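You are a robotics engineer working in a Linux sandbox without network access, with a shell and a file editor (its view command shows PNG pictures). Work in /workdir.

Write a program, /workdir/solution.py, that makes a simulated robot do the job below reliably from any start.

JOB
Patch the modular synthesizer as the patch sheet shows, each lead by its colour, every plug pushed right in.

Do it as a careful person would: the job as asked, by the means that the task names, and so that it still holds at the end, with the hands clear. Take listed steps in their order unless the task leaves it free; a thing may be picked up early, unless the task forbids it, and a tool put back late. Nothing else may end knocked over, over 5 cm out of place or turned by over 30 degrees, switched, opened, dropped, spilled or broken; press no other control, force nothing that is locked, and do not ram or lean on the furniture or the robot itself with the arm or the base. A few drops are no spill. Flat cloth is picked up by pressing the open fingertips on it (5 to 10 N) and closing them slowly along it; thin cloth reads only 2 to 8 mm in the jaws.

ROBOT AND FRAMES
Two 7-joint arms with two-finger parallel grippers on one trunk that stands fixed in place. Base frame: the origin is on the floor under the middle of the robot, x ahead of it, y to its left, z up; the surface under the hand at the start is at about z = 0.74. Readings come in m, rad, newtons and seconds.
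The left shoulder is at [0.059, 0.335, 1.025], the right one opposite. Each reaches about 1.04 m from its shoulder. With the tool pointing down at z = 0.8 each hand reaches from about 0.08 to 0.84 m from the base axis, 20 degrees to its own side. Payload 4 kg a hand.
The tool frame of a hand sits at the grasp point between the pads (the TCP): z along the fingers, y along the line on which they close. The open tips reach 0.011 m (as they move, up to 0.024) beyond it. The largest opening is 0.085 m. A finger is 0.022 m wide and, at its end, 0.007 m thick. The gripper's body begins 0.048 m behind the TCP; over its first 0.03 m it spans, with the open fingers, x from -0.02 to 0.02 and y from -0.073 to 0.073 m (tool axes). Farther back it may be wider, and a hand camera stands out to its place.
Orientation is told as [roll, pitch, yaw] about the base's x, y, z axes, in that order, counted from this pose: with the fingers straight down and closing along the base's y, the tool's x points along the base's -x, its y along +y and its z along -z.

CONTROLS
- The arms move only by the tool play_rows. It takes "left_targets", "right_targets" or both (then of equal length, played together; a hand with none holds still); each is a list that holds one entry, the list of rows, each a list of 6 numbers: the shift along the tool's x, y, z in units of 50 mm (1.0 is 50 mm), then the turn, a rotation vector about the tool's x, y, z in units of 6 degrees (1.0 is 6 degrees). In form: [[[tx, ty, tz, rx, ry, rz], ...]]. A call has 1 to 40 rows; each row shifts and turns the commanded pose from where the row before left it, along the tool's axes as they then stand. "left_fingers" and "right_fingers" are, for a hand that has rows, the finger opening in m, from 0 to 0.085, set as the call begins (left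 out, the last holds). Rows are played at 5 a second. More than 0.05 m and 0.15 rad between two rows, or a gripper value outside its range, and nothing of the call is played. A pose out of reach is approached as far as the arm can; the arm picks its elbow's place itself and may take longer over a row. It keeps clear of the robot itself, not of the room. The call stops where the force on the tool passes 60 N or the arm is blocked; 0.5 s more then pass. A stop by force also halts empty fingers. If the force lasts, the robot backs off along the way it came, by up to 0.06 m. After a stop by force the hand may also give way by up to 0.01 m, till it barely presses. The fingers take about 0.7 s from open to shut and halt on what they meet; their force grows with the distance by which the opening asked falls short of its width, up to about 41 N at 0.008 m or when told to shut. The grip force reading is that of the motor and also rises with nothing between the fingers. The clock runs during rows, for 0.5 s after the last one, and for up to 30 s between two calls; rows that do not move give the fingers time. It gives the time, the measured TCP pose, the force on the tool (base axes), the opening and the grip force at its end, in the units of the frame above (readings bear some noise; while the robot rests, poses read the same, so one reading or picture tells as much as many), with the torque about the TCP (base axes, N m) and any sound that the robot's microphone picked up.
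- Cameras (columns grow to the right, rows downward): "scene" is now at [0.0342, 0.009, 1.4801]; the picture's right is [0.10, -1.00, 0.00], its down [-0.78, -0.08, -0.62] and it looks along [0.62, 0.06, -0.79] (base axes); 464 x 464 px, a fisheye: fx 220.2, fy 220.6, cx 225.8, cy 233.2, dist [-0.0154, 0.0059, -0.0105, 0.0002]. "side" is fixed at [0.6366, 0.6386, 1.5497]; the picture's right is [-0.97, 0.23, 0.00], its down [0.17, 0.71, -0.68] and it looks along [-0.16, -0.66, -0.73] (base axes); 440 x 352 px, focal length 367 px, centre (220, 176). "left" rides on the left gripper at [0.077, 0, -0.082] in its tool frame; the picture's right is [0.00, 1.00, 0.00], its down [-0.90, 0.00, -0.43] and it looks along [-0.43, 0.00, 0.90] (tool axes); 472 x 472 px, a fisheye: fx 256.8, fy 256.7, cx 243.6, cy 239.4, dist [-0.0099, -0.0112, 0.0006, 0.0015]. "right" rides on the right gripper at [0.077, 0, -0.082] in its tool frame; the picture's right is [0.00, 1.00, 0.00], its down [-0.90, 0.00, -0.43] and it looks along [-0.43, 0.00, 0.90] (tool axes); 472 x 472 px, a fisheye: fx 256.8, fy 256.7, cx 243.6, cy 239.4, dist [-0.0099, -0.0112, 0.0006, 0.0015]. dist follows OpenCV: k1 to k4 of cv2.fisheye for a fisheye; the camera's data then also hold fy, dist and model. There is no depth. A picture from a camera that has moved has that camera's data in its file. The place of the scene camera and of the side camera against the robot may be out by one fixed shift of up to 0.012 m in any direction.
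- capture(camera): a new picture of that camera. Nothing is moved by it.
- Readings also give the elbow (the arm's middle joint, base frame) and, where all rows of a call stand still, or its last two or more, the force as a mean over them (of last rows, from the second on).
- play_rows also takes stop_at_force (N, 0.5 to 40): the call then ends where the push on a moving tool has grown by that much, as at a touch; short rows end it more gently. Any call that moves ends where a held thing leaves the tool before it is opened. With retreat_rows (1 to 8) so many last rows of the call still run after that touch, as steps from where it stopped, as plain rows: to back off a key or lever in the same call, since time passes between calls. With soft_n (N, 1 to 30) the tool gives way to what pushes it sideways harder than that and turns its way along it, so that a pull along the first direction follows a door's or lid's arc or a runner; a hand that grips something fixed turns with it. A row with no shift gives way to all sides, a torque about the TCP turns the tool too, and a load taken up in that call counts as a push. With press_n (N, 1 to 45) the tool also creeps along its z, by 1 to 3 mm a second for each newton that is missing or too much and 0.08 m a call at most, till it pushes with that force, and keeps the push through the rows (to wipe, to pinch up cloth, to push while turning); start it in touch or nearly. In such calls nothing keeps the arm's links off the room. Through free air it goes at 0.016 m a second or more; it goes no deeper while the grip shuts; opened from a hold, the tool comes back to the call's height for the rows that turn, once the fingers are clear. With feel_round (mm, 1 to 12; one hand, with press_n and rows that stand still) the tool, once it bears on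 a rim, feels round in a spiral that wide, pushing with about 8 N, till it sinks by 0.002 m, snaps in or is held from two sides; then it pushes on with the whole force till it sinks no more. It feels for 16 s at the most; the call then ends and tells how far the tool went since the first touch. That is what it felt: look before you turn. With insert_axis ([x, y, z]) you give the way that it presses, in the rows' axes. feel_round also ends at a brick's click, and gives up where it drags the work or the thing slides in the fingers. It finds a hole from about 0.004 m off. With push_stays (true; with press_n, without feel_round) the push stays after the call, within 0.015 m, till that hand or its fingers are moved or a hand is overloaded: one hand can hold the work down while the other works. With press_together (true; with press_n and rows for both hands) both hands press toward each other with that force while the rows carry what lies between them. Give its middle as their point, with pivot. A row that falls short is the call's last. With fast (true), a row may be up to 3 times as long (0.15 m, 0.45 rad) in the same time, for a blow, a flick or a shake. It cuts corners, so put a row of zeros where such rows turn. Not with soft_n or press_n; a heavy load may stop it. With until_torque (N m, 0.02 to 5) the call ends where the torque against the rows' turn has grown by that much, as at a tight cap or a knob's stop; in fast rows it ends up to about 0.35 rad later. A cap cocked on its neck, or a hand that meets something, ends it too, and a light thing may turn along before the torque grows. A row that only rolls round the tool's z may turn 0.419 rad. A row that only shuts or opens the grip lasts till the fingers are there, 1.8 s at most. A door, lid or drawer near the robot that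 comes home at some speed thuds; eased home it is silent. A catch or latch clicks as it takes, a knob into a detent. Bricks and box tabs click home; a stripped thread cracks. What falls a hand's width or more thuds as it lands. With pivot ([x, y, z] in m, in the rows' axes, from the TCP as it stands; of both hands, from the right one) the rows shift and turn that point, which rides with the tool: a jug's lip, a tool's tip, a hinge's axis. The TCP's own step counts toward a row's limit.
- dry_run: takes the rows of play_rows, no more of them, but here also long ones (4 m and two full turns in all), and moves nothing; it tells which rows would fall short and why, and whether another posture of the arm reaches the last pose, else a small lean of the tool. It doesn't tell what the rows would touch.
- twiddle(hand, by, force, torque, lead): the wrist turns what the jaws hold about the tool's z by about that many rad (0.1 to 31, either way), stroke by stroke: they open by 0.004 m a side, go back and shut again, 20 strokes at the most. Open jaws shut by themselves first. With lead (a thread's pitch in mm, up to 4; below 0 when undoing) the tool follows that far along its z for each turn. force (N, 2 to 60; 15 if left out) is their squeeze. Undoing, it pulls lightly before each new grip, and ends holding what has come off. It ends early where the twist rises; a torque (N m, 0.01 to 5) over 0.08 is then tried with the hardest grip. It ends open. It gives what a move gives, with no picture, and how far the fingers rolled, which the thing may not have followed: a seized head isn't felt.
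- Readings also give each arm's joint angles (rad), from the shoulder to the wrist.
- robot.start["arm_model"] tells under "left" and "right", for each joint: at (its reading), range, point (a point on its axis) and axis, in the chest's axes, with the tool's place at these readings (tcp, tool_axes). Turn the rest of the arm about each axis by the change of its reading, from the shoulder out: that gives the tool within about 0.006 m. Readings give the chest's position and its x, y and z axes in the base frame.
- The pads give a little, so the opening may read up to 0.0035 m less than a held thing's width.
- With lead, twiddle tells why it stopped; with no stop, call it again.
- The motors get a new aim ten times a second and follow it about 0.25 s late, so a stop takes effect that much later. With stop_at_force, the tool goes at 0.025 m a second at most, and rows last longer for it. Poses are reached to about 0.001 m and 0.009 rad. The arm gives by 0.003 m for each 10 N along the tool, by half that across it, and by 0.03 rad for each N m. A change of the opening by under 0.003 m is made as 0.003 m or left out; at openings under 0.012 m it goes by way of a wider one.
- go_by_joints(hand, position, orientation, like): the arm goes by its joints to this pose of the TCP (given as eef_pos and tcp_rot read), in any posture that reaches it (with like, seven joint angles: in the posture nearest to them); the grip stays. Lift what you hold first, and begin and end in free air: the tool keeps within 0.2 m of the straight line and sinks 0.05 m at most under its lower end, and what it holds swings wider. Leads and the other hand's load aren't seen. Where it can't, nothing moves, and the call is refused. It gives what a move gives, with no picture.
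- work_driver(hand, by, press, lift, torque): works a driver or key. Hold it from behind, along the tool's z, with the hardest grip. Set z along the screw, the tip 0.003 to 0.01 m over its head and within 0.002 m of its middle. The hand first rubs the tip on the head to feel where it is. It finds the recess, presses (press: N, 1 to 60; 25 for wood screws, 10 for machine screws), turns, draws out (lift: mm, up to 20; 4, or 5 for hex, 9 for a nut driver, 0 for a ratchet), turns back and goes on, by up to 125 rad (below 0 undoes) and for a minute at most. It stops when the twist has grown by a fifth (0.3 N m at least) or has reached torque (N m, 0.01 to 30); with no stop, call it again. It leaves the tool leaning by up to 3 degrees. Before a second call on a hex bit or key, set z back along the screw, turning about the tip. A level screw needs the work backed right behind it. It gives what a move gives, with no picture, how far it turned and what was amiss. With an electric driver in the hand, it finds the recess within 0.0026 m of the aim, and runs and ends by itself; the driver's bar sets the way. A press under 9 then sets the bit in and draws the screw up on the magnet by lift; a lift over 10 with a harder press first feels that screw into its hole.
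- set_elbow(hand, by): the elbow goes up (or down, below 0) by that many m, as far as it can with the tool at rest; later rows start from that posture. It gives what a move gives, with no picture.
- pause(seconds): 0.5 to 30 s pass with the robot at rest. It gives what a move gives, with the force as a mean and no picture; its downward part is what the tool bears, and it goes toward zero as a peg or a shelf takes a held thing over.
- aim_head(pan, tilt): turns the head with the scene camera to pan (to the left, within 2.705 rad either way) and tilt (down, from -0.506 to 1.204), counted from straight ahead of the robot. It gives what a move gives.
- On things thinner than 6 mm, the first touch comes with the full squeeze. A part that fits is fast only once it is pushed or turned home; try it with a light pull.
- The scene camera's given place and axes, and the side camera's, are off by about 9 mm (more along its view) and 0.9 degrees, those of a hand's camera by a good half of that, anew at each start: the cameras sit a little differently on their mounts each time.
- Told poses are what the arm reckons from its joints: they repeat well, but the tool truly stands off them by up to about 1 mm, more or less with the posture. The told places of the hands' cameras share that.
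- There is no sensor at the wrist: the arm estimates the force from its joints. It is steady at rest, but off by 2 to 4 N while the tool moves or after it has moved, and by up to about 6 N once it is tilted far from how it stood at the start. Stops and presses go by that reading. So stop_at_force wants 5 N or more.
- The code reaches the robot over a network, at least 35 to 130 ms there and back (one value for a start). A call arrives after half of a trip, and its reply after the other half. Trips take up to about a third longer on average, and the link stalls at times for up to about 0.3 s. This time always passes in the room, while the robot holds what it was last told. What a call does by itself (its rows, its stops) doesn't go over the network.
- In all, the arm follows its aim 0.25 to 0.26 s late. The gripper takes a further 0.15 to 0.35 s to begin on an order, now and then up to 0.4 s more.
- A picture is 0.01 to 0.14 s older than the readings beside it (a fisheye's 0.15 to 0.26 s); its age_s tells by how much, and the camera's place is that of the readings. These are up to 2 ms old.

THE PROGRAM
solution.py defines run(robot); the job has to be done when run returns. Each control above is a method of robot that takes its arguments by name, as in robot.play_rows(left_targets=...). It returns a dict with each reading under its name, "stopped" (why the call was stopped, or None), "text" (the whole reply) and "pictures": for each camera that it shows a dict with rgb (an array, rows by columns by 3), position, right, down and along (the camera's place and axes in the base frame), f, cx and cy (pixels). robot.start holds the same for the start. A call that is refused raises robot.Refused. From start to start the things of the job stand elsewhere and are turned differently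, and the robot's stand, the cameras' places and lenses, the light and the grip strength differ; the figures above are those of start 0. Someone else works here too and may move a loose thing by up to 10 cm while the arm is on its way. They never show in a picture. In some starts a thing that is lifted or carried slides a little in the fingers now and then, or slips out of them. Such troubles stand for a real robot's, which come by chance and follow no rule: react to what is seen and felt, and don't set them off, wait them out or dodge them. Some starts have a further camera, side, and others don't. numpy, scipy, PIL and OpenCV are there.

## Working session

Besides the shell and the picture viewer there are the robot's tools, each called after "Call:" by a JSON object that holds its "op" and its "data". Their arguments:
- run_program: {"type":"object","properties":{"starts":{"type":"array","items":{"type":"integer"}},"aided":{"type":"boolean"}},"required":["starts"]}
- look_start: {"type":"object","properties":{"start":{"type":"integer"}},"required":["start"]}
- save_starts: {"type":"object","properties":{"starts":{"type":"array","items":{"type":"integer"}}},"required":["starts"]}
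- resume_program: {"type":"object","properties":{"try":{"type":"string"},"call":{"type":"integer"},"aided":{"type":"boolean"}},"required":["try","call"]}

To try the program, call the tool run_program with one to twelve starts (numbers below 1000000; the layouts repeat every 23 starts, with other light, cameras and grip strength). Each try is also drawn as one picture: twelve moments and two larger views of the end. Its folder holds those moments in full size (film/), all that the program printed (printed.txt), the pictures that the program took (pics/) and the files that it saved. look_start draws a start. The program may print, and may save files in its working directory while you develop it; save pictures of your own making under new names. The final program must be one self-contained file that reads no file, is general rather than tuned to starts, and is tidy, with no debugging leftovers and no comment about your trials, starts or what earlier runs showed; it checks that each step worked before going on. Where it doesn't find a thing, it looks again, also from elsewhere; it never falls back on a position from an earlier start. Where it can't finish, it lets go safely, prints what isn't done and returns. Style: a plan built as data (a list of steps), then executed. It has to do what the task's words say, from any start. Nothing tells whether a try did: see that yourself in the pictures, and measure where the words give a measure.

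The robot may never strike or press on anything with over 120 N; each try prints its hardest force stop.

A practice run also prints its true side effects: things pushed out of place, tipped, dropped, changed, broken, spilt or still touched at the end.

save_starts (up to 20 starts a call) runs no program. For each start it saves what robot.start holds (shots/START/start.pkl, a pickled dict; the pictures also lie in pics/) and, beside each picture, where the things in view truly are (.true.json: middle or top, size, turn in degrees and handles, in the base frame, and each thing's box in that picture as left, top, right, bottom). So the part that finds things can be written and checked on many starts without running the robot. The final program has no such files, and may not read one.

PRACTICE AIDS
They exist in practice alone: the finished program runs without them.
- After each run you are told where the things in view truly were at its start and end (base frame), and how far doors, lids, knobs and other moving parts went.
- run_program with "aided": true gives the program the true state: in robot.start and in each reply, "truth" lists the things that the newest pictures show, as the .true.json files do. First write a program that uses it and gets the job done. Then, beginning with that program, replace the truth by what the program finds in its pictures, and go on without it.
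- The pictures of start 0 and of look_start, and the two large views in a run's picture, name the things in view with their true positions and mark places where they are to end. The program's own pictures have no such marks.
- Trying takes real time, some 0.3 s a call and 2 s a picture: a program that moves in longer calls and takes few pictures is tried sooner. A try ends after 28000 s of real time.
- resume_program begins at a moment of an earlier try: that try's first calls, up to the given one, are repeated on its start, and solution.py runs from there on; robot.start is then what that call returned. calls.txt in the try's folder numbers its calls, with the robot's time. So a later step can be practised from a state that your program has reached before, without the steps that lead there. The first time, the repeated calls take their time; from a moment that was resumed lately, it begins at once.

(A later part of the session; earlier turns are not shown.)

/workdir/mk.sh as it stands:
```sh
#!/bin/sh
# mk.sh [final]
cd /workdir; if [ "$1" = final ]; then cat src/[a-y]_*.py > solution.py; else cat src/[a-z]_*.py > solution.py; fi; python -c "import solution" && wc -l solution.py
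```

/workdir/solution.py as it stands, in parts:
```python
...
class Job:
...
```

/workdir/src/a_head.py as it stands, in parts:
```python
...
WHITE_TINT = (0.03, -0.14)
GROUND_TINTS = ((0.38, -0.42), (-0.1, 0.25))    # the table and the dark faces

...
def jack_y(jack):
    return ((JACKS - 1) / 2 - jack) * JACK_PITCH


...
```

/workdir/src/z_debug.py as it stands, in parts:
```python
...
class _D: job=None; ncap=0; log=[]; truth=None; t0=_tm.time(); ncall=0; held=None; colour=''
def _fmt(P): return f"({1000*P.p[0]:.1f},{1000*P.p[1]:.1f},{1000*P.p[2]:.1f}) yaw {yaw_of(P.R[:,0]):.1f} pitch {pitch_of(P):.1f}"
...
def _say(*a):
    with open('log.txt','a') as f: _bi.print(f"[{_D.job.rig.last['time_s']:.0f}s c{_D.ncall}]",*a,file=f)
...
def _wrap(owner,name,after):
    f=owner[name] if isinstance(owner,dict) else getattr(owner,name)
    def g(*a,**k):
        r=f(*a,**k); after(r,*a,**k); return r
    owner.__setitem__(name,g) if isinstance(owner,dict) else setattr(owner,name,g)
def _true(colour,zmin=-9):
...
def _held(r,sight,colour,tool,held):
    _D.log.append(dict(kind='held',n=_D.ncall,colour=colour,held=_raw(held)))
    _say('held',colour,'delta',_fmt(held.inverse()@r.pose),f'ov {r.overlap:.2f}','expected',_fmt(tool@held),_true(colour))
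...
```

```bash
cd /workdir && cat src/f_plan.py src/g_job.py
```

```text
# ---------------------------------------------------------------- choosing grasps

def tool_at(x, y, z, tilt, yaw=0.0):
    return Pose(np.array([x, y, z], float), tool_axes(tilt, yaw))


def grip_on_plug(lean):
    """The tool's pose in a plug's frame: leaning forward over it, the fingers just short of its front."""
    sin, cos = np.sin(np.radians(lean)), np.cos(np.radians(lean))
    return tool_at(BODY_HALF - 0.003 - FINGER_TIP * sin - 0.011 * cos, 0, FINGER_TIP * cos + 0.011 * sin - 0.005, lean)


def seat(jack):
    return plug_pose(jack_place(jack) - [BODY_HALF + JACK_NUT, 0, 0], 0.0)


def backed(tool, by):
    return tool.shifted(-by * tool.R[:, 2])


def raised(tool):
    """The tool drawn back along its fingers to the height where it is free to move."""
    return backed(tool, max(0.0, HOVER_Z - tool.p[2]) / max(-tool.R[2, 2], 0.5))


@dataclass
class Grasp:
    hand: Hand
    tool: Pose
    held: Pose      # the plug in the tool frame
    opening: float
    cost: float


def best_grasp(hand, plug, jack, obstacles, fussy=0):
    """The best grasp of a plug that is free of the obstacles and can bring it to the jack, or None.

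    The jaws may close askew, turning the plug their way.  Where a cable lies beside the plug, they stay above it."""
    yaw, pitch, best = yaw_of(plug.pose.R[:, 0]), pitch_of(plug.pose), None
    floor, ideal = (0.0045, 16) if plug.crowded else (0.001, 22)
    options = sorted((abs(lean - ideal) / 10 + abs(roll) / 6 + abs(skew) / 15 + (yaw + skew) ** 2 * (1 + 2 * fussy) / 6000,
                      lean, roll, skew)
                     for lean, roll, skew in product((10, 16, 22, 28, 34, 42, 50), (0, 12, -12, 24, -24), (0, 20, -20, 40, -40))
                     if abs(yaw + skew) < 100)
    for cost, lean, roll, skew in options:
        if best and best.cost < cost:
            break
        frame = plug_pose(plug.pose.p, yaw + skew, pitch, roll)
        tool, opening = frame @ grip_on_plug(lean), GRASP_OPENING + 2 * BODY_HALF * np.sin(np.radians(abs(skew)))
        short = max(0.0, floor - lowest(tool, 0.015))
        tool = tool.shifted([0, 0, short])
        held = tool.inverse() @ frame
        held.p[1] = 0
        if short > 0.0045 or tool.R[2, 2] > -0.6 or not hand.reaches(tool, raised(tool), raised(seat(jack) @ held.inverse())):
            continue
        room = min(clearance(Pose(p, tool.R), opening, obstacles) for p in np.linspace(tool.p, raised(tool).p, 6))
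        cost += 100 * max(0.0, 0.012 - room)
        if room > 0.004 and (best is None or cost < best.cost):
            best = Grasp(hand, tool, held, opening, cost)
    return best


# ---------------------------------------------------------------- planning

@dataclass
class Way:
    """How a lead's first plug goes in, and where its second plug then lies."""
    cost: float
    plug: Plug
    jack: int
    landing: np.ndarray
    lift: bool      # whether the second plug is lifted and laid there, or just left to trail


def cover(place, patched):
    """How much the loops of the patched leads hang over a place on the table."""
    spans = [sorted(jack_y(jack) for jack in jacks) for jacks in patched]
    return sum(ramp(max(right - place[1], place[1] - left), 0.06, 0.0) for right, left in spans) * ramp(place[0], -0.26, -0.16)


def serves(hand, place, jack):
    """Whether a hand can take a plug from a place on the table to a jack."""
    return hand.reaches(tool_at(*place[:2], 0.03, 22), raised(seat(jack) @ grip_on_plug(22)))


def ways_for(jacks, plugs, patched, strangers, hands):
    """The ways to begin a lead, given its loose plugs, the jacks of the patched leads and the other loose plugs."""
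    clutter = np.array([plug.pose([x, 0, 0]) for plug in strangers for x in (0.02, -0.02, -0.06, -0.1, -0.14)] + [[1, 0, 0]])
    ways = []
    for plug, (jack, last) in product(plugs, permutations(jacks)):
        y, options = jack_y(jack), []
        for trailing in (other.pose.p for other in plugs if other is not plug):
            off = trailing[1] - y
            crossed = (plug.pose.p[1] - trailing[1]) * off > 0
            options.append(([trailing[0], y + np.clip(off, -0.2, 0.2)], False, 2 * crossed + 10 * max(0.0, abs(off) - 0.2)))
        for off in (0.08, -0.08, 0.11, -0.11, 0.14, -0.14):
            nearest = np.linalg.norm(clutter[:, :2] - [LANDING_X, y + off], axis=1).min()
            options.append(([LANDING_X, y + off], True, 2 + 2 * ramp(nearest, 0.05, 0.02) + 9 * (y + off > 0.33)))
        for landing, lift, cost in options:
            draped = sum((jack_y(j) - y) * (jack_y(j) - landing[1]) < 0 for pair in patched for j in pair)
            cost += (3 * cover(landing, patched) + 2 * cover(plug.pose.p, patched) + draped
                     + 4 * ramp(abs(landing[1] - y), 0.11, 0.04) * (0.3 if lift else 1)
                     + 10 * (not any(serves(hand, landing, last) for hand in hands))
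                     + 10 * (not any(serves(hand, plug.pose.p, jack) for hand in hands)))
            ways.append(Way(float(cost), plug, jack, np.array([*landing, PLUG_HALF]), lift))
    return sorted(ways, key=lambda way: way.cost)


@dataclass
class Step:
    action: str
    colour: str = None


def make_plan(patch, places, hands):
    """The steps of the job, with the leads in the order in which they are least in each other's way."""
    @cache
    def effort(colour, before):
        strangers = [plug for other in patch if other != colour and other not in before for plug in places[other]]
        ways = ways_for(patch[colour], places[colour], [patch[other] for other in before], strangers, hands)
        return ways[0].cost if ways else 0.0

    order = min(permutations(patch), key=lambda order: sum(effort(c, frozenset(order[:k])) for k, c in enumerate(order)))
    return [Step("patch", colour) for colour in order] + [Step("inspect")]


# ---------------------------------------------------------------- the job

class Job:
    def __init__(self, robot):
        self.rig = Rig(robot)
        self.hands, self.active = [], None
        self.patch = {}                 # colour: its two jacks
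        self.places = {}                # colour: its loose plugs as last seen or expected
        self.seated = {}                # jack: colour
        self.shelf = None               # the tool's pose for putting the held plug down again

    # ---- looking

    def find_bench(self):
        bench, score = find_panel(View.of(self.rig.last["pictures"]["scene"]))
        for pan in (0.0, 0.6, -0.6, 1.2, -1.2):
            if score > 0.7:
                return bench
            self.rig.call("aim_head", pan=pan, tilt=0.85)
            self.rig.call("pause", seconds=0.5)
            bench, score = find_panel(View.of(self.rig.call("capture", camera="scene")["pictures"]["scene"]))
        raise Trouble("the synthesizer is not in sight")

    def survey(self):
        """Find the synthesizer, read the sheet and see where the leads lie."""
        bench = self.find_bench()
        self.hands = [Hand(self.rig, name, bench) for name in HANDS]
        for hand in self.hands:
            hand.rest(by_joints=True)
        self.hands = [hand for hand in self.hands if hand.strain(tool_at(-0.05, 0.1 * hand.side, HOVER_Z, 25)) <= 0]
        if not self.hands:
            raise Trouble("the synthesizer is out of reach")
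        hand = min(self.hands, key=lambda hand: np.linalg.norm(hand.shoulder))
        self.use(hand)
        for x, y, z in ((-0.03, 0.0, 0.30), (-0.05, 0.04, 0.32), (-0.02, -0.04, 0.28)):
            hand.travel(hand.within_reach(tool_at(x, y, z, 42)), still=2, fingers=0.085)
            self.patch = read_sheet(hand.look().view)
            if self.patch:
                break
        else:
            raise Trouble("the patch sheet could not be read")
        sight = self.look_down(hand, -0.12, 0.0, 0.28)
        self.places = {colour: find_plugs([sight], colour)[:2] for colour in self.patch}

    def use(self, hand):
        """Make this the working hand, with the other out of its way."""
        if self.active not in (None, hand):
            self.active.rest()
        self.active = hand
        if not hand.ready:
            self.calibrate(hand)

    def hand_for(self, pose):
        """Take the hand that best reaches a pose into use."""
        self.use(min(self.hands, key=lambda hand: abs(hand.strain(pose)) + 0.05 * (hand is not self.active)))
        return self.active

    def calibrate(self, hand):
        """Look at the jacks from several sides to learn where they are and how the camera sits."""
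        middle, views, pads = 0.06 * hand.side, [], None
        for x, y, z, tilt, yaw in ((-0.14, 0, 0.26, 20, 0), (-0.09, 0.07, 0.19, 25, -42), (-0.03, 0, 0.19, 8, 0),
                                   (-0.09, -0.07, 0.19, 25, 42), (-0.06, 0, 0.18, 36, 0)):
            hand.travel(hand.within_reach(tool_at(x, middle + y, z, tilt, yaw)), still=3, fingers=0.0)
            views.append(hand.capture())
            if len(views) == 1:
                pads = views[0].placed((hand.bench @ hand.pose).inverse() @ views[0].pose)
                bench, score = find_panel(views[0])
                hand.bench = calibrate(views, pads, bench, hand.mount)[0] if score > 0.6 else hand.bench
        hand.bench, hand.mount, counts, miss = calibrate(views, pads, hand.bench, hand.mount)
        hand.bench.p[2] = TABLE_Z
        if sum(count >= 3 for count in counts) < 4 or miss > 0.5:
            raise Trouble(f"the {hand.name} camera does not make out the jacks")
        hand.ready = True

    def look_down(self, hand, x, y, z=HOVER_Z):
        """A sight of the table round (x, y)."""
        hand.travel(hand.within_reach(tool_at(min(x, -0.045), y, z, 14)), still=2, fingers=0.0)
        return hand.look()

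    def loose(self, plugs):
        """The plugs that are not in a jack."""
        return [plug for plug in plugs if all(np.linalg.norm(plug.pose.p - seat(jack).p) > 0.02 for jack in self.seated)]

    def search(self, colour):
        """Look over the table from several places for the loose plugs of a lead."""
        count = sum(jack not in self.seated for jack in self.patch[colour])
        plugs, middle = [], np.mean([jack_y(jack) for jack in self.patch[colour]])
        for x, y in sorted(((-0.14, 0.0), (-0.12, 0.24), (-0.12, -0.24), (-0.24, 0.1), (-0.24, -0.1)),
                           key=lambda place: np.hypot(3 * (place[0] + 0.12), place[1] - middle)):
            sight = self.look_down(self.hand_for(tool_at(x, y, 0.25, 14)), x, y, 0.25)
            plugs = distinct(plugs + find_plugs([sight], colour), 0.03)
            if sum(plug.overlap > 0.78 for plug in plugs) >= count:
                break
        if not plugs:
            raise Trouble(f"no loose {colour} plug is in sight")
        return plugs[:count]

    def locate(self, hand, colour, near):
        """The plug that lies nearest to a place, measured from three sides."""
        for _ in range(2):
            side = 0.05 if hand.pose.p[1] > near[1] else -0.05
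            x = min(near[0], -0.045)
            sights = [self.look_down(hand, x + back, near[1] + left) for back, left in ((0, side), (-0.06, 0), (0, -side))]
            plugs = self.loose(find_plugs(sights, colour, near, 0.13))
            if not plugs:
                raise Trouble(f"the {colour} plug is not where it was expected")
            plug = min(plugs, key=lambda plug: np.linalg.norm(plug.pose.p - near) - 0.3 * plug.overlap)
            if np.linalg.norm((plug.pose.p - near)[:2]) < 0.06:
                break
            near = plug.pose.p
        return settled(plug, sights)

    # ---- handling a plug

    @property
    def obstacles(self):
        return np.vstack([CASE_POINTS, seated_points(self.seated)])

    def pick(self, colour, grasp):
        """Take a plug and raise it clear of the patched leads."""
        hand = grasp.hand
        hand.travel(raised(grasp.tool), fingers=0.0, still=0)
        hand.travel(backed(grasp.tool, 0.018), step=0.025)
        hand.grip(grasp.opening)
        if hand.go(grasp.tool, step=0.005, stop_at_force=10)["stopped"]:
            raise Trouble(f"the fingers met something beside the {colour} plug")
        hand.grip(0.0)
        if not hand.holds_plug:
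            width = hand.opening
            hand.grip(grasp.opening)
            raise Trouble(f"the fingers closed to {1000 * width:.1f} mm, not on the {colour} plug alone")
        self.shelf = grasp.tool

    def check_held(self, colour, grasp):
        hand = grasp.hand
        if not hand.holds_plug:
            raise Trouble(f"the {colour} plug has slipped out of the fingers")
        if share_of(hand.look().view, colour, (hand.pose @ grasp.held)(HELD_SPOTS)) < 0.5:
            raise Trouble(f"the fingers do not hold the {colour} plug as they should")

    def carry(self, grasp, *places, **options):
        """Move the held plug, level and facing the panel, through the places."""
        hand = grasp.hand
        hand.travel(*[hand.within_reach(plug_pose(place, 0.0) @ grasp.held.inverse()) for place in places], **options)

    def lay_down(self, grasp, landing, jack):
        """Lift the lead till its other plug hangs free, and lay that on the table with its pin to the panel."""
        x, y, _ = (grasp.hand.pose @ grasp.held).p
        self.carry(grasp, [x, y, 0.2], step=0.03, still=0)
        self.carry(grasp, [min(x + 0.04, -0.04), y, HANG_Z], step=0.005, stop_at_force=14, still=0)
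        x, y, _ = landing
        self.carry(grasp, [x + HANG_X, y, HANG_Z], step=0.02, still=6)
        self.carry(grasp, [x + 0.02, y, HANG_Z - 0.08], [x - 0.05, y, 0.2], [x - 0.09, (y + jack_y(jack)) / 2, CARRY_Z],
                   step=0.02, still=0)

    def press(self, hand, path, force):
        """Push along the jacks' axis while following the path."""
        hand.go(*path, still=2, press_n=force, insert_axis=hand.pose.R[0].tolist())

    def tap(self, hand, aim):
        """Press the pin on the panel with a slight stir.  Gives the gap left to aim, where it would be right in."""
        before = aim.shifted([BODY_HALF - PIN_TIP - 0.004, 0, 0])
        if hand.pose.p[0] > before.p[0]:
            hand.go(Pose(np.r_[before.p[0], hand.pose.p[1:]], aim.R), step=0.01, still=0)
        hand.travel(before, step=0.015)
        hand.settle(before)
        hand.go(aim, step=0.004, still=0, stop_at_force=7)
        stir = ((1, 0), (0, 1), (-1, 0), (0, -1), (1, 0), (0, 1), (-1, 0), (0, -1), (0, 0))
        self.press(hand, [hand.pose.shifted([0, 0.0012 * y, 0.0012 * z]) for y, z in stir], 17)
        return aim.p[0] - hand.pose.p[0]

    def find_hole(self, hand, home):
        """Try the pin at the jack and then round it, till it goes in."""
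        aims, gaps = [home.shifted([0, left / 1000, up / 1000]) for left, up in TAPS], []
        for aim in aims:
            gaps.append(self.tap(hand, aim))
            if self.rig.heard("snap") or not hand.holds_plug:
                return hand.holds_plug
            if min(gaps) < max(0.0105, max(gaps) - 0.0025):
                if min(gaps) < gaps[-1]:
                    self.tap(hand, aims[np.argmin(gaps)])
                return True
        return False

    def push_home(self, hand, jack):
        """Push the plug in till it snaps, rocking it up and down where it binds."""
        about, rocked = plug_pose(jack_place(jack), 0.0), 0
        for rock in (-5, 5, -10, 10, -15):
            if self.rig.heard("snap") or not hand.holds_plug:
                break
            self.press(hand, [about @ plug_pose(np.zeros(3), 0.0, angle) @ about.inverse() @ hand.pose
                              for angle in np.linspace(0, rock - rocked, 2 + abs(rock - rocked) // 2)[1:]], 22)
            rocked = rock
        return self.rig.heard("snap")

    def insert(self, colour, grasp, jack):
        """Bring the held plug to its jack, push it right in and leave it there."""
        hand = grasp.hand
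        self.carry(grasp, [-0.05, jack_y(jack), CARRY_Z], step=0.025, still=2)
        self.check_held(colour, grasp)
        self.rig.forget("snap")
        home = seat(jack) @ plug_pose(np.zeros(3), 0.0, -0.7) @ grasp.held.inverse()
        if not (self.find_hole(hand, home) and self.push_home(hand, jack)):
            hand.go(hand.pose.shifted([-0.025, 0, 0]), step=0.006)
            raise Trouble(f"the {colour} plug does not go into its jack")
        self.seated[jack], self.shelf = colour, None
        hand.grip(RELEASE_OPENING)
        hand.travel(raised(hand.pose), step=0.02, still=0)

    def unplug(self, colour, jack):
        """Draw a seated plug out again.  Gives the grasp that holds it."""
        tool = seat(jack) @ grip_on_plug(22)
        grasp = Grasp(self.hand_for(raised(tool)), tool, grip_on_plug(22).inverse(), RELEASE_OPENING, 0.0)
        self.pick(colour, grasp)
        self.shelf = tool_at(-0.12, jack_y(jack), 0.025, 22)
        grasp.hand.go(tool.shifted([-0.035, 0, 0]), step=0.006)
        del self.seated[jack]
        self.rig.forget("pop")
        return grasp

    def let_go(self):
        """Put down what the working hand holds, and rise."""
        hand = self.active
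        if self.shelf is not None and hand.opening > 0.002:
            if np.linalg.norm(hand.pose.p - self.shelf.p) > 0.02:
                hand.go(raised(hand.pose), raised(self.shelf), backed(self.shelf, 0.025), step=0.025)
                hand.go(backed(self.shelf, 0.001), step=0.005, stop_at_force=8)
            hand.grip(max(GRASP_OPENING, hand.opening + 0.008))
        self.shelf = None
        hand.go(raised(hand.pose), step=0.025)

    # ---- patching a lead

    def ways(self, colour, plugs):
        patched = [jacks for jacks in self.patch.values() if any(jack in self.seated for jack in jacks)]
        strangers = [plug for other, lying in self.places.items() if other != colour for plug in lying]
        return ways_for(self.patch[colour], plugs, patched, strangers, self.hands)

    def fetch(self, colour, choices, failures):
        """Take up the best of the choices (cost, plug, jack).  Gives its number and the grasp."""
        @cache
        def effort(hand, k):
            _, plug, jack = choices[k]
            grasp = best_grasp(hand, plug, jack, self.obstacles)
            return (hand is not self.active) + (grasp.cost if grasp else 10 + 10 * (not serves(hand, plug.pose.p, jack)))

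        hand, k = min(product(self.hands, range(len(choices))), key=lambda pair: choices[pair[1]][0] + effort(*pair))
        _, plug, jack = choices[k]
        self.use(hand)
        plug = self.locate(hand, colour, plug.pose.p)
        plug.crowded |= failures % 2 == 1
        grasp = best_grasp(hand, plug, jack, self.obstacles, failures)
        if grasp is None:
            self.places[colour] = [plug] if len(choices) == 1 and not serves(hand, plug.pose.p, jack) else []
            raise Trouble(f"the {colour} plug lies where the {hand.name} hand cannot grip it")
        self.pick(colour, grasp)
        hand.travel(raised(grasp.tool), step=0.02, still=0)
        return k, grasp

    def begin_lead(self, colour, grasp, way):
        if way.lift:
            self.lay_down(grasp, way.landing, way.jack)
        self.insert(colour, grasp, way.jack)
        self.places[colour] = [Plug(plug_pose(way.landing, 0.0), 0.0)]

    def first_plug(self, colour, plugs, failures):
        ways = self.ways(colour, plugs)
        ways = [next(way for way in ways if way.plug is plug and way.jack == jack)
                for plug, jack in product(plugs, self.patch[colour])]
        k, grasp = self.fetch(colour, [(way.cost + 3 * failures * np.random.rand(), way.plug, way.jack) for way in ways], failures)
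        self.begin_lead(colour, grasp, ways[k])

    def second_plug(self, colour, plugs, failures):
        jack = next(jack for jack in self.patch[colour] if jack not in self.seated)
        _, grasp = self.fetch(colour, [(0.0, plugs[0], jack)], failures)
        self.insert(colour, grasp, jack)

    def lay_anew(self, colour):
        """Draw the first plug out again, to lay the second down where it can be gripped."""
        grasp = self.unplug(colour, next(jack for jack in self.patch[colour] if jack in self.seated))
        hand = grasp.hand
        ways = [way for way in self.ways(colour, [Plug(plug_pose([-0.1, hand.pose.p[1], 0], 0.0), 0.0)])
                if serves(hand, way.plug.pose.p, way.jack)]
        self.begin_lead(colour, grasp, min(ways, key=lambda way: way.cost + 1.5 * np.random.rand()))

    def patch_lead(self, colour):
        """Put both plugs of a lead into their jacks, in as many attempts as it takes, within reason."""
        failures = 0
        for _ in range(ATTEMPTS):
            count = sum(jack in self.seated for jack in self.patch[colour])
            if count == 2:
                break
            plugs, self.places[colour] = self.places[colour], []
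            try:
                if count == 1 and failures >= 3:
                    failures = 0
                    self.lay_anew(colour)
                else:
                    (self.second_plug if count else self.first_plug)(colour, plugs or self.search(colour), failures)
                    failures = 0
            except Trouble as trouble:
                print(trouble)
                failures += 1
                self.let_go()

    def inspect(self):
        """Look at the patched jacks, and strike off those whose plug is seen in none of the views."""
        doubtful = dict(self.seated)
        for x, y in ((0.02, 0.12), (0.02, 0.0), (0.02, -0.12), (-0.02, -0.2), (-0.02, 0.06), (-0.02, 0.2)):
            if any(abs(jack_y(jack) - y) < 0.12 for jack in doubtful):
                pose = tool_at(x, y, 0.235, 28)
                hand = self.hand_for(pose)
                hand.travel(hand.within_reach(pose), still=2, fingers=0.0)
                view = hand.look().view
                doubtful = {jack: colour for jack, colour in doubtful.items() if abs(jack_y(jack) - y) > 0.12
                            or share_of(view, colour, seat(jack)(SEATED_SPOTS)) < 0.8}
        for jack in doubtful:
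            print(f"the {self.seated.pop(jack)} plug is not in jack {jack + 1}")

    def missing(self):
        return [colour for colour, jacks in self.patch.items() if not all(jack in self.seated for jack in jacks)]


def run(robot):
    job = Job(robot)
    job.survey()
    plan = make_plan(job.patch, job.places, job.hands)
    for step in plan:
        if step.action == "patch":
            job.patch_lead(step.colour)
        else:
            job.inspect()
    job.active.rest()
```

```bash
cd /workdir && cat src/z_debug.py dev.py lg.py
```

```text
# ================= debugging layer (not part of the final program)
import pickle as _pk, time as _tm
np.set_printoptions(suppress=True,linewidth=220,precision=4)
class _D: job=None; ncap=0; log=[]; truth=None; t0=_tm.time(); ncall=0; held=None; colour=''
def _fmt(P): return f"({1000*P.p[0]:.1f},{1000*P.p[1]:.1f},{1000*P.p[2]:.1f}) yaw {yaw_of(P.R[:,0]):.1f} pitch {pitch_of(P):.1f}"
import builtins as _bi
def _say(*a):
    with open('log.txt','a') as f: _bi.print(f"[{_D.job.rig.last['time_s']:.0f}s c{_D.ncall}]",*a,file=f)
def print(*a): _say('>>',*a)
def _wrap(owner,name,after):
    f=owner[name] if isinstance(owner,dict) else getattr(owner,name)
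    def g(*a,**k):
        r=f(*a,**k); after(r,*a,**k); return r
    owner.__setitem__(name,g) if isinstance(owner,dict) else setattr(owner,name,g)
def _true(colour,zmin=-9):
    t=_D.truth
    if not t: return ''
    if isinstance(t,dict): t=t.get('things') or sum([v for v in t.values() if isinstance(v,list)],[])
    h=_D.job.active; out=[]
    for x in t:
        if x['name']==colour+' patch plug':
            a=(x['yaw']+270)%360-180-yaw_of(h.bench.R[:,0]); p=h.bench.inverse()(x['centre'])-0.0025*heading(a)
            if 1000*p[2]>zmin: out.append(f"({1000*p[0]:.1f},{1000*p[1]:.1f},{1000*p[2]:.1f}) yaw {a:.0f} tilt {90-x.get('tilt',0)}")
    return '   TRUE '+' | '.join(out)
def _called(r,rig,control,**k):
    _D.ncall+=1
    if r.get('truth') is not None: _D.truth=r['truth']
    if control=='capture': _D.ncap+=1
    odd={k:v for k,v in r.items() if k=='heard' or 'reach' in k}
    h=_D.job.active
    if (r.get('stopped') and k.get('stop_at_force')!=7) or odd or 'press_n' in k: _say('   ',control[:4],'press' if 'press_n' in k else '',(r.get('stopped') or '').replace('the force on the tool changed by as much as was asked','F').split(';')[0][11:110],odd or '',_fmt(h.pose@_D.held) if h and _D.held else '',h and np.round(h.reading('wrist_force')).astype(int),_true(_D.colour,80))
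_wrap(Rig,'call',_called)
def _dump(): _pk.dump(_D.log,open('log.pkl','wb'))
def _raw(P): return (P.p,P.R)
def _looked(s,h):
    s.n=_D.ncall; _D.log.append(dict(kind='sight',n=s.n,hand=h.name,cam=_raw(s.view.pose),tool=_raw(h.pose),opening=h.opening,bench=_raw(h.bench),truth=_D.truth,seated=dict(_D.job.seated))); _dump()
_wrap(Hand,'look',_looked)
_G=globals()
def _found(r,sights,colour,*a):
    _D.log.append(dict(kind='find',ns=[s.n for s in sights],colour=colour,args=a))
    _say('find',colour,[s.n for s in sights],' | '.join(f'{_fmt(p.pose)} ov {p.overlap:.2f}' for p in r[:3]),_true(colour))
_wrap(_G,'find_plugs',_found)
def _held(r,sight,colour,tool,held):
    _D.log.append(dict(kind='held',n=_D.ncall,colour=colour,held=_raw(held)))
    _say('held',colour,'delta',_fmt(held.inverse()@r.pose),f'ov {r.overlap:.2f}','expected',_fmt(tool@held),_true(colour))
_wrap(_G,'fit_held',_held)
_wrap(_G,'calibrate',lambda r,*a:_say('calib',r[0].p,round(yaw_of(r[0].R[:,0]),2),1000*r[1].p,Rotation.from_matrix(r[1].R).as_rotvec(True),r[2],round(r[3],3),'real',round(_tm.time()-_D.t0)))
_wrap(_G,'make_plan',lambda r,*a:_say('plan',[(s.colour,s.jack) for s in r]))
_pick=Job.pick
def _p(j,colour,g):
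    _D.held=g.held; _D.colour=colour
    _say('pick',g.hand.name,colour,'lean',round(np.degrees(np.arccos(-g.held.R[2,2])),1),'cost',round(g.cost,1),'q',np.round(g.hand.reading('joint angles'),1)); _pick(j,colour,g)
    _say('  gripped',g.hand.opening,'tool err',(1000*(g.hand.pose.p-g.tool.p)).round(1))
Job.pick=_p
_init=Job.__init__
def _i(j,robot): _init(j,robot); _D.job=j
Job.__init__=_i
_run=run
def run(robot):
    _run(robot); _dump(); _bi.print('seated',len(_D.job.seated),'real',round(_tm.time()-_D.t0))
import glob,json,pickle,sys,os
src=''.join(open(f).read() for f in sorted(glob.glob('/workdir/src/[a-y]_*.py')))
exec(compile(src,'sol','exec'))
np.set_printoptions(suppress=True,linewidth=200,precision=4)
def loadv(png):
    c=json.load(open(png[:-4]+'.json')); c['rgb']=cv2.imread(png)[...,::-1].copy(); return View.of(c)
def save(name,im): cv2.imwrite('/workdir/v/'+name,np.clip(im[...,::-1] if im.ndim==3 else im,0,255).astype(np.uint8))
import functools
@functools.lru_cache(None)
def picmap(run):
    caps=[int(l.split()[0]) for l in open(f'/workdir/runs/{run}/calls.txt') if l.split()[-1]=='capture']
    fs=sorted((f for f in glob.glob(f'/workdir/runs/{run}/pics/*.png') if not os.path.basename(f).startswith('000')),key=lambda f:int(os.path.basename(f).split('_')[0]))
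    return dict(zip(caps[len(caps)-len(fs):],fs))
def pic(run,n): return cv2.imread(picmap(run)[n])[...,::-1].copy()
@functools.lru_cache(None)
def runlog(run): return pickle.load(open(f'/workdir/runs/{run}/log.pkl','rb'))
def entry(run,n): return next(e for e in runlog(run) if e['kind']=='sight' and e['n']==n)
def view_at(run,n): return loadv(picmap(run)[n]).placed(Pose(*entry(run,n)['cam']))
def sight_at(run,n):
    e=entry(run,n); return sight_of(view_at(run,n),Pose(*e['tool']),e['opening'])
def things(t):
    if isinstance(t,dict): t=t.get('things') or sum([v for v in t.values() if isinstance(v,list)],[])
    return t or []
def tile(ims,cols):
    h=max(i.shape[0] for i in ims); w=max(i.shape[1] for i in ims); M=np.zeros((h*((len(ims)+cols-1)//cols),w*cols,3),np.uint8)
    for k,i in enumerate(ims): M[k//cols*h:k//cols*h+i.shape[0],k%cols*w:k%cols*w+i.shape[1]]=np.clip(i,0,255)
    return M
def label(im,t):
    im=np.ascontiguousarray(np.clip(im,0,255).astype(np.uint8)); cv2.putText(im,str(t),(3,13),0,0.45,(255,255,0),1); return im
import sys,re
# compact log: lg.py run [from to]
L=open(f'runs/{sys.argv[1]}/log.txt').read().splitlines(); a,b=(map(int,sys.argv[2:4]) if len(sys.argv)>3 else (0,9999))
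for l in L:
    m=re.match(r'\[\d+s c(\d+)\]',l)
    if m and a<=int(m[1])<=b:
        l=re.sub(r'stopped in row (\d+) \(\w+ hand\): ',r'stop r\1 ',l).replace('the force on the tool changed by as much as was asked; the commanded pose is now the measured one','force').replace('; the commanded pose is now the measured one','').replace(' pitch ',' p').replace(' yaw ',' y').replace(' tilt ',' t')
        print(re.sub(' +',' ',l)[:260])
```

```bash
cd /workdir && python - <<'E'
import re
p='src/a_head.py'; s=open(p).read()
s=s.replace("GROUND_TINTS = ((0.38, -0.42), (-0.1, 0.25))    # the table","GROUND_TINTS = ((0.28, -0.33), (-0.05, 0.1))    # the table")
open(p,'w').write(s)
p='src/z_debug.py'; s=open(p).read()
a=s.index("def _held("); b=s.index("_wrap(_G,'calibrate'")
s=s[:a]+"""def _shared(r,view,colour,rows):
    _D.log.append(dict(kind='share',n=_D.ncall,colour=colour,rows=rows,r=r))
    if len(rows)==8 or r<0.8: _say('share',colour,round(r,2),_true(colour) if len(rows)==8 else '')
_wrap(_G,'share_of',_shared)
_wrap(_G,'settled',lambda r,*a:_say('  settled',_fmt(r.pose),'crowded' if r.crowded else ''))
"""+s[b:]
s=s.replace("[(s.colour,s.jack) for s in r]","[s.colour for s in r]")
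s=s.replace("_init=Job.__init__","""_bl=Job.begin_lead
def _b(j,colour,g,w):
    _say('way',colour,'jack',w.jack,'y',round(jack_y(w.jack),3),'lift' if w.lift else 'direct',w.landing[:2],'cost',round(w.cost,1)); _bl(j,colour,g,w)
Job.begin_lead=_b
_init=Job.__init__""")
open(p,'w').write(s)
E
./mk.sh
```

```text
1237 solution.py
```

Call:
{"op": "run_program", "data": {"starts": [0,1,3,4,5,21], "aided": true}}

```text
start 0: the program ran to its end; ended at 1070 s after 611 calls; force stops 0; side effects: none; picture: runs/020_start0/film.png
truly, at the start (base frame, m): yellow patch lead middle [0.436, 0.32, 0.742]; yellow patch plug middle [0.546, 0.339, 0.746], turned -94.0 degrees; yellow patch plug middle [0.541, 0.285, 0.746], turned -94.0 degrees; green patch lead middle [0.528, 0.168, 0.743]; green patch plug middle [0.632, 0.206, 0.746], turned -84.0 degrees; green patch plug middle [0.638, 0.153, 0.746], turned -84.0 degrees; red patch lead middle [0.468, 0.091, 0.743]; red patch plug middle [0.579, 0.095, 0.746], turned -101.0 degrees; red patch plug middle [0.568, 0.043, 0.746], turned -103.0 degrees; white patch lead middle [0.557, 0.026, 0.744]; white patch plug middle [0.659, 0.082, 0.746], turned -74.0 degrees; white patch plug middle [0.661, 0.028, 0.746], turned -73.0 degrees; blue patch lead middle [0.558, -0.048, 0.744]; blue patch plug middle [0.661, -0.032, 0.746], turned -96.0 degrees; blue patch plug middle [0.668, -0.085, 0.746], turned -97.0 degrees; orange patch lead middle [0.591, -0.342, 0.743]
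truly, at the end (base frame, m): yellow patch lead middle [0.62, 0.093, 0.829]; yellow patch plug middle [0.69, -0.01, 0.848], turned -84.0 degrees; yellow patch plug middle [0.69, 0.2, 0.848], turned -90.0 degrees; green patch lead middle [0.634, -0.009, 0.771]; green patch plug middle [0.684, 0.094, 0.746], turned -41.0 degrees; green patch plug middle [0.69, 0.02, 0.848], turned -90.0 degrees; red patch lead middle [0.603, 0.199, 0.807]; red patch plug middle [0.69, 0.17, 0.848], turned -90.0 degrees; red patch plug middle [0.69, 0.23, 0.848], turned -90.0 degrees; white patch lead middle [0.651, -0.088, 0.808]; white patch plug middle [0.69, -0.159, 0.848], turned -91.0 degrees; white patch plug middle [0.69, -0.129, 0.848], turned -91.0 degrees; blue patch lead middle [0.654, 0.04, 0.791]; blue patch plug middle [0.689, 0.05, 0.848], turned 82.0 degrees; blue patch plug middle [0.689, 0.11, 0.848], turned -75.0 degrees; orange patch lead middle [0.597, -0.071, 0.816]
seated 11 real 1253

start 1: the program ran to its end; ended at 1054 s after 628 calls; force stops 0; side effects: none; picture: runs/020_start1/film.png
truly, at the start (base frame, m): yellow patch lead middle [0.497, 0.359, 0.743]; yellow patch plug middle [0.606, 0.339, 0.746], turned -114.0 degrees; yellow patch plug middle [0.584, 0.29, 0.746], turned -114.0 degrees; green patch lead middle [0.53, 0.166, 0.744]; green patch plug middle [0.626, 0.223, 0.746], turned -74.0 degrees; green patch plug middle [0.638, 0.173, 0.746], turned -73.0 degrees; red patch lead middle [0.533, 0.094, 0.744]; red patch plug middle [0.638, 0.126, 0.746], turned -85.0 degrees; red patch plug middle [0.642, 0.072, 0.746], turned -87.0 degrees; white patch lead middle [0.518, -0.094, 0.743]; white patch plug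 middle [0.604, -0.024, 0.746], turned -65.0 degrees; white patch plug middle [0.627, -0.073, 0.746], turned -65.0 degrees; blue patch lead middle [0.497, -0.178, 0.743]; blue patch plug middle [0.598, -0.133, 0.746], turned -80.0 degrees; blue patch plug middle [0.608, -0.186, 0.746], turned -80.0 degrees; orange patch lead middle [0.555, -0.322, 0.743]
truly, at the end (base frame, m): yellow patch lead middle [0.626, 0.093, 0.831]; yellow patch plug middle [0.69, 0.2, 0.848], turned -90.0 degrees; yellow patch plug middle [0.69, -0.01, 0.848], turned 119.0 degrees; green patch lead middle [0.649, 0.041, 0.849]; green patch plug middle [0.688, -0.07, 0.848], turned 90.0 degrees; green patch plug middle [0.688, 0.02, 0.848], turned -90.0 degrees; red patch lead middle [0.64, 0.132, 0.835]; red patch plug middle [0.69, 0.23, 0.848], turned 85.0 degrees; red patch plug middle [0.69, 0.17, 0.848], turned -87.0 degrees; white patch lead middle [0.622, -0.076, 0.826]; white patch plug middle [0.689, -0.16, 0.848], turned 148.0 degrees; white patch plug middle [0.606, -0.045, 0.748], turned -110.0 degrees; blue patch lead middle [0.578, 0.037, 0.78]; blue patch plug middle [0.614, 0.144, 0.748], turned -43.0 degrees; blue patch plug middle [0.69, 0.05, 0.848], turned -89.0 degrees; orange patch lead middle [0.616, -0.047, 0.804]
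seated 10 real 1417

start 3: the program ran to its end; ended at 749 s after 453 calls; force stops 0; side effects: none; picture: runs/020_start3/film.png
truly, at the start (base frame, m): yellow patch lead middle [0.469, 0.332, 0.743]; yellow patch plug middle [0.575, 0.361, 0.746], turned -87.0 degrees; yellow patch plug middle [0.579, 0.307, 0.746], turned -88.0 degrees; green patch lead middle [0.479, 0.243, 0.743]; green patch plug middle [0.59, 0.245, 0.746], turned -101.0 degrees; green patch plug middle [0.577, 0.193, 0.746], turned -105.0 degrees; red patch lead middle [0.445, 0.085, 0.743]; red patch plug middle [0.545, 0.135, 0.746], turned -78.0 degrees; red patch plug middle [0.556, 0.082, 0.746], turned -78.0 degrees; white patch lead middle [0.479, 0.0, 0.743]; white patch plug middle [0.582, 0.039, 0.746], turned -83.0 degrees; white patch plug middle [0.588, -0.015, 0.746], turned -83.0 degrees; blue patch lead middle [0.419, -0.086, 0.743]; blue patch plug middle [0.53, -0.08, 0.746], turned -101.0 degrees; blue patch plug middle [0.521, -0.133, 0.746], turned -101.0 degrees; orange patch lead middle [0.543, -0.288, 0.743]
truly, at the end (base frame, m): yellow patch lead middle [0.569, 0.143, 0.835]; yellow patch plug middle [0.64, 0.04, 0.848], turned -88.0 degrees; yellow patch plug middle [0.64, 0.25, 0.848], turned -90.0 degrees; green patch lead middle [0.572, 0.002, 0.803]; green patch plug middle [0.64, 0.07, 0.848], turned -90.0 degrees; green patch plug middle [0.64, -0.02, 0.848], turned 77.0 degrees; red patch lead middle [0.554, 0.251, 0.797]; red patch plug middle [0.64, 0.28, 0.848], turned -90.0 degrees; red patch plug middle [0.64, 0.22, 0.848], turned -90.0 degrees; white patch lead middle [0.525, -0.118, 0.777]; white patch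 plug middle [0.556, -0.007, 0.748], turned -39.0 degrees; white patch plug middle [0.64, -0.11, 0.848], turned -90.0 degrees; blue patch lead middle [0.546, 0.129, 0.817]; blue patch plug middle [0.64, 0.1, 0.848], turned -90.0 degrees; blue patch plug middle [0.64, 0.16, 0.848], turned -90.0 degrees; orange patch lead middle [0.546, -0.021, 0.818]
seated 11 real 782

start 4: the program ran to its end; ended at 963 s after 575 calls; force stops 0; side effects: none; picture: runs/020_start4/film.png
truly, at the start (base frame, m): yellow patch lead middle [0.736, -0.172, 0.744]; yellow patch plug middle [0.844, -0.197, 0.746], turned -117.0 degrees; yellow patch plug middle [0.819, -0.245, 0.746], turned -117.0 degrees; green patch lead middle [0.701, -0.237, 0.744]; green patch plug middle [0.751, -0.335, 0.746], turned -167.0 degrees; green patch plug middle [0.699, -0.348, 0.746], turned -167.0 degrees; red patch lead middle [0.557, -0.294, 0.743]; red patch plug middle [0.647, -0.359, 0.746], turned -140.0 degrees; red patch plug middle [0.605, -0.394, 0.746], turned -140.0 degrees; white patch lead middle [0.502, -0.448, 0.745]; white patch plug middle [0.604, -0.486, 0.746], turned -124.0 degrees; white patch plug middle [0.574, -0.531, 0.746], turned -124.0 degrees; blue patch lead middle [0.415, -0.372, 0.743]; blue patch plug middle [0.514, -0.423, 0.746], turned -131.0 degrees; blue patch plug middle [0.479, -0.464, 0.746], turned -131.0 degrees; orange patch lead middle [0.341, -0.549, 0.743]
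truly, at the end (base frame, m): yellow patch lead middle [0.653, -0.369, 0.829]; yellow patch plug middle [0.622, -0.494, 0.848], turned -136.0 degrees; yellow patch plug middle [0.77, -0.347, 0.848], turned -135.0 degrees; green patch lead middle [0.56, -0.453, 0.793]; green patch plug middle [0.58, -0.537, 0.848], turned 45.0 degrees; green patch plug middle [0.643, -0.474, 0.848], turned 45.0 degrees; red patch lead middle [0.716, -0.283, 0.797]; red patch plug middle [0.792, -0.325, 0.848], turned -135.0 degrees; red patch plug middle [0.749, -0.367, 0.848], turned -135.0 degrees; white patch lead middle [0.622, -0.398, 0.745]; white patch plug middle [0.6, -0.481, 0.746], turned 128.0 degrees; white patch plug middle [0.569, -0.504, 0.746], turned 166.0 degrees; blue patch lead middle [0.629, -0.374, 0.801]; blue patch plug middle [0.664, -0.452, 0.848], turned -135.0 degrees; blue patch plug middle [0.707, -0.41, 0.848], turned -135.0 degrees; orange patch lead middle [0.516, -0.485, 0.805]
seated 10 real 1146

start 5: the program ran to its end; ended at 970 s after 597 calls; force stops 0; side effects: none; picture: runs/020_start5/film.png
truly, at the start (base frame, m): yellow patch lead middle [0.465, 0.355, 0.743]; yellow patch plug middle [0.562, 0.41, 0.746], turned -75.0 degrees; yellow patch plug middle [0.576, 0.358, 0.746], turned -75.0 degrees; green patch lead middle [0.409, 0.237, 0.743]; green patch plug middle [0.517, 0.265, 0.746], turned -90.0 degrees; green patch plug middle [0.517, 0.211, 0.746], turned -90.0 degrees; red patch lead middle [0.458, 0.099, 0.743]; red patch plug middle [0.561, 0.138, 0.746], turned -82.0 degrees; red patch plug middle [0.569, 0.085, 0.746], turned -82.0 degrees; white patch lead middle [0.453, 0.019,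 0.743]; white patch plug middle [0.563, 0.035, 0.746], turned -97.0 degrees; white patch plug middle [0.557, -0.019, 0.746], turned -97.0 degrees; blue patch lead middle [0.407, -0.064, 0.743]; blue patch plug middle [0.518, -0.064, 0.746], turned -104.0 degrees; blue patch plug middle [0.505, -0.116, 0.746], turned -104.0 degrees; orange patch lead middle [0.432, -0.239, 0.743]
truly, at the end (base frame, m): yellow patch lead middle [0.569, 0.144, 0.836]; yellow patch plug middle [0.64, 0.04, 0.848], turned -52.0 degrees; yellow patch plug middle [0.64, 0.25, 0.848], turned -90.0 degrees; green patch lead middle [0.562, 0.02, 0.805]; green patch plug middle [0.64, -0.02, 0.848], turned -90.0 degrees; green patch plug middle [0.64, 0.07, 0.848], turned -90.0 degrees; red patch lead middle [0.541, 0.25, 0.814]; red patch plug middle [0.64, 0.28, 0.848], turned -90.0 degrees; red patch plug middle [0.64, 0.22, 0.848], turned -90.0 degrees; white patch lead middle [0.536, -0.074, 0.773]; white patch plug middle [0.606, 0.036, 0.747], turned -52.0 degrees; white patch plug middle [0.64, -0.11, 0.848], turned -90.0 degrees; blue patch lead middle [0.589, 0.063, 0.836]; blue patch plug middle [0.636, 0.1, 0.848], turned -89.0 degrees; blue patch plug middle [0.639, 0.16, 0.848], turned -90.0 degrees; orange patch lead middle [0.543, -0.017, 0.822]
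seated 11 real 1173

start 21: the program ran to its end; ended at 1158 s after 669 calls; force stops 0; side effects: none; picture: runs/020_start21/film.png
truly, at the start (base frame, m): yellow patch lead middle [0.197, 0.678, 0.743]; yellow patch plug middle [0.299, 0.724, 0.746], turned -80.0 degrees; yellow patch plug middle [0.308, 0.671, 0.746], turned -80.0 degrees; green patch lead middle [0.31, 0.552, 0.743]; green patch plug middle [0.365, 0.648, 0.746], turned -44.0 degrees; green patch plug middle [0.404, 0.61, 0.746], turned -44.0 degrees; red patch lead middle [0.435, 0.41, 0.743]; red patch plug middle [0.451, 0.52, 0.746], turned -23.0 degrees; red patch plug middle [0.501, 0.499, 0.746], turned -23.0 degrees; white patch lead middle [0.575, 0.365, 0.743]; white patch plug middle [0.581, 0.475, 0.746], turned -17.0 degrees; white patch plug middle [0.633, 0.459, 0.746], turned -17.0 degrees; blue patch lead middle [0.5, 0.263, 0.743]; blue patch plug middle [0.575, 0.344, 0.746], turned -57.0 degrees; blue patch plug middle [0.605, 0.299, 0.746], turned -57.0 degrees; orange patch lead middle [0.78, 0.243, 0.743]
truly, at the end (base frame, m): yellow patch lead middle [0.477, 0.539, 0.835]; yellow patch plug middle [0.601, 0.516, 0.848], turned -43.0 degrees; yellow patch plug middle [0.452, 0.665, 0.848], turned -45.0 degrees; green patch lead middle [0.565, 0.456, 0.798]; green patch plug middle [0.643, 0.474, 0.848], turned -67.0 degrees; green patch plug middle [0.58, 0.537, 0.848], turned -45.0 degrees; red patch lead middle [0.382, 0.599, 0.809]; red patch plug middle [0.431, 0.686, 0.848], turned -45.0 degrees; red patch plug middle [0.474, 0.643, 0.848], turned -45.0 degrees; white patch lead middle [0.642, 0.366, 0.793]; white patch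 plug middle [0.686, 0.431, 0.848], turned -44.0 degrees; white patch plug middle [0.707, 0.41, 0.848], turned -45.0 degrees; blue patch lead middle [0.469, 0.515, 0.817]; blue patch plug middle [0.558, 0.558, 0.848], turned -45.0 degrees; blue patch plug middle [0.516, 0.601, 0.848], turned -48.0 degrees; orange patch lead middle [0.622, 0.374, 0.77]
seated 11 real 1338
```

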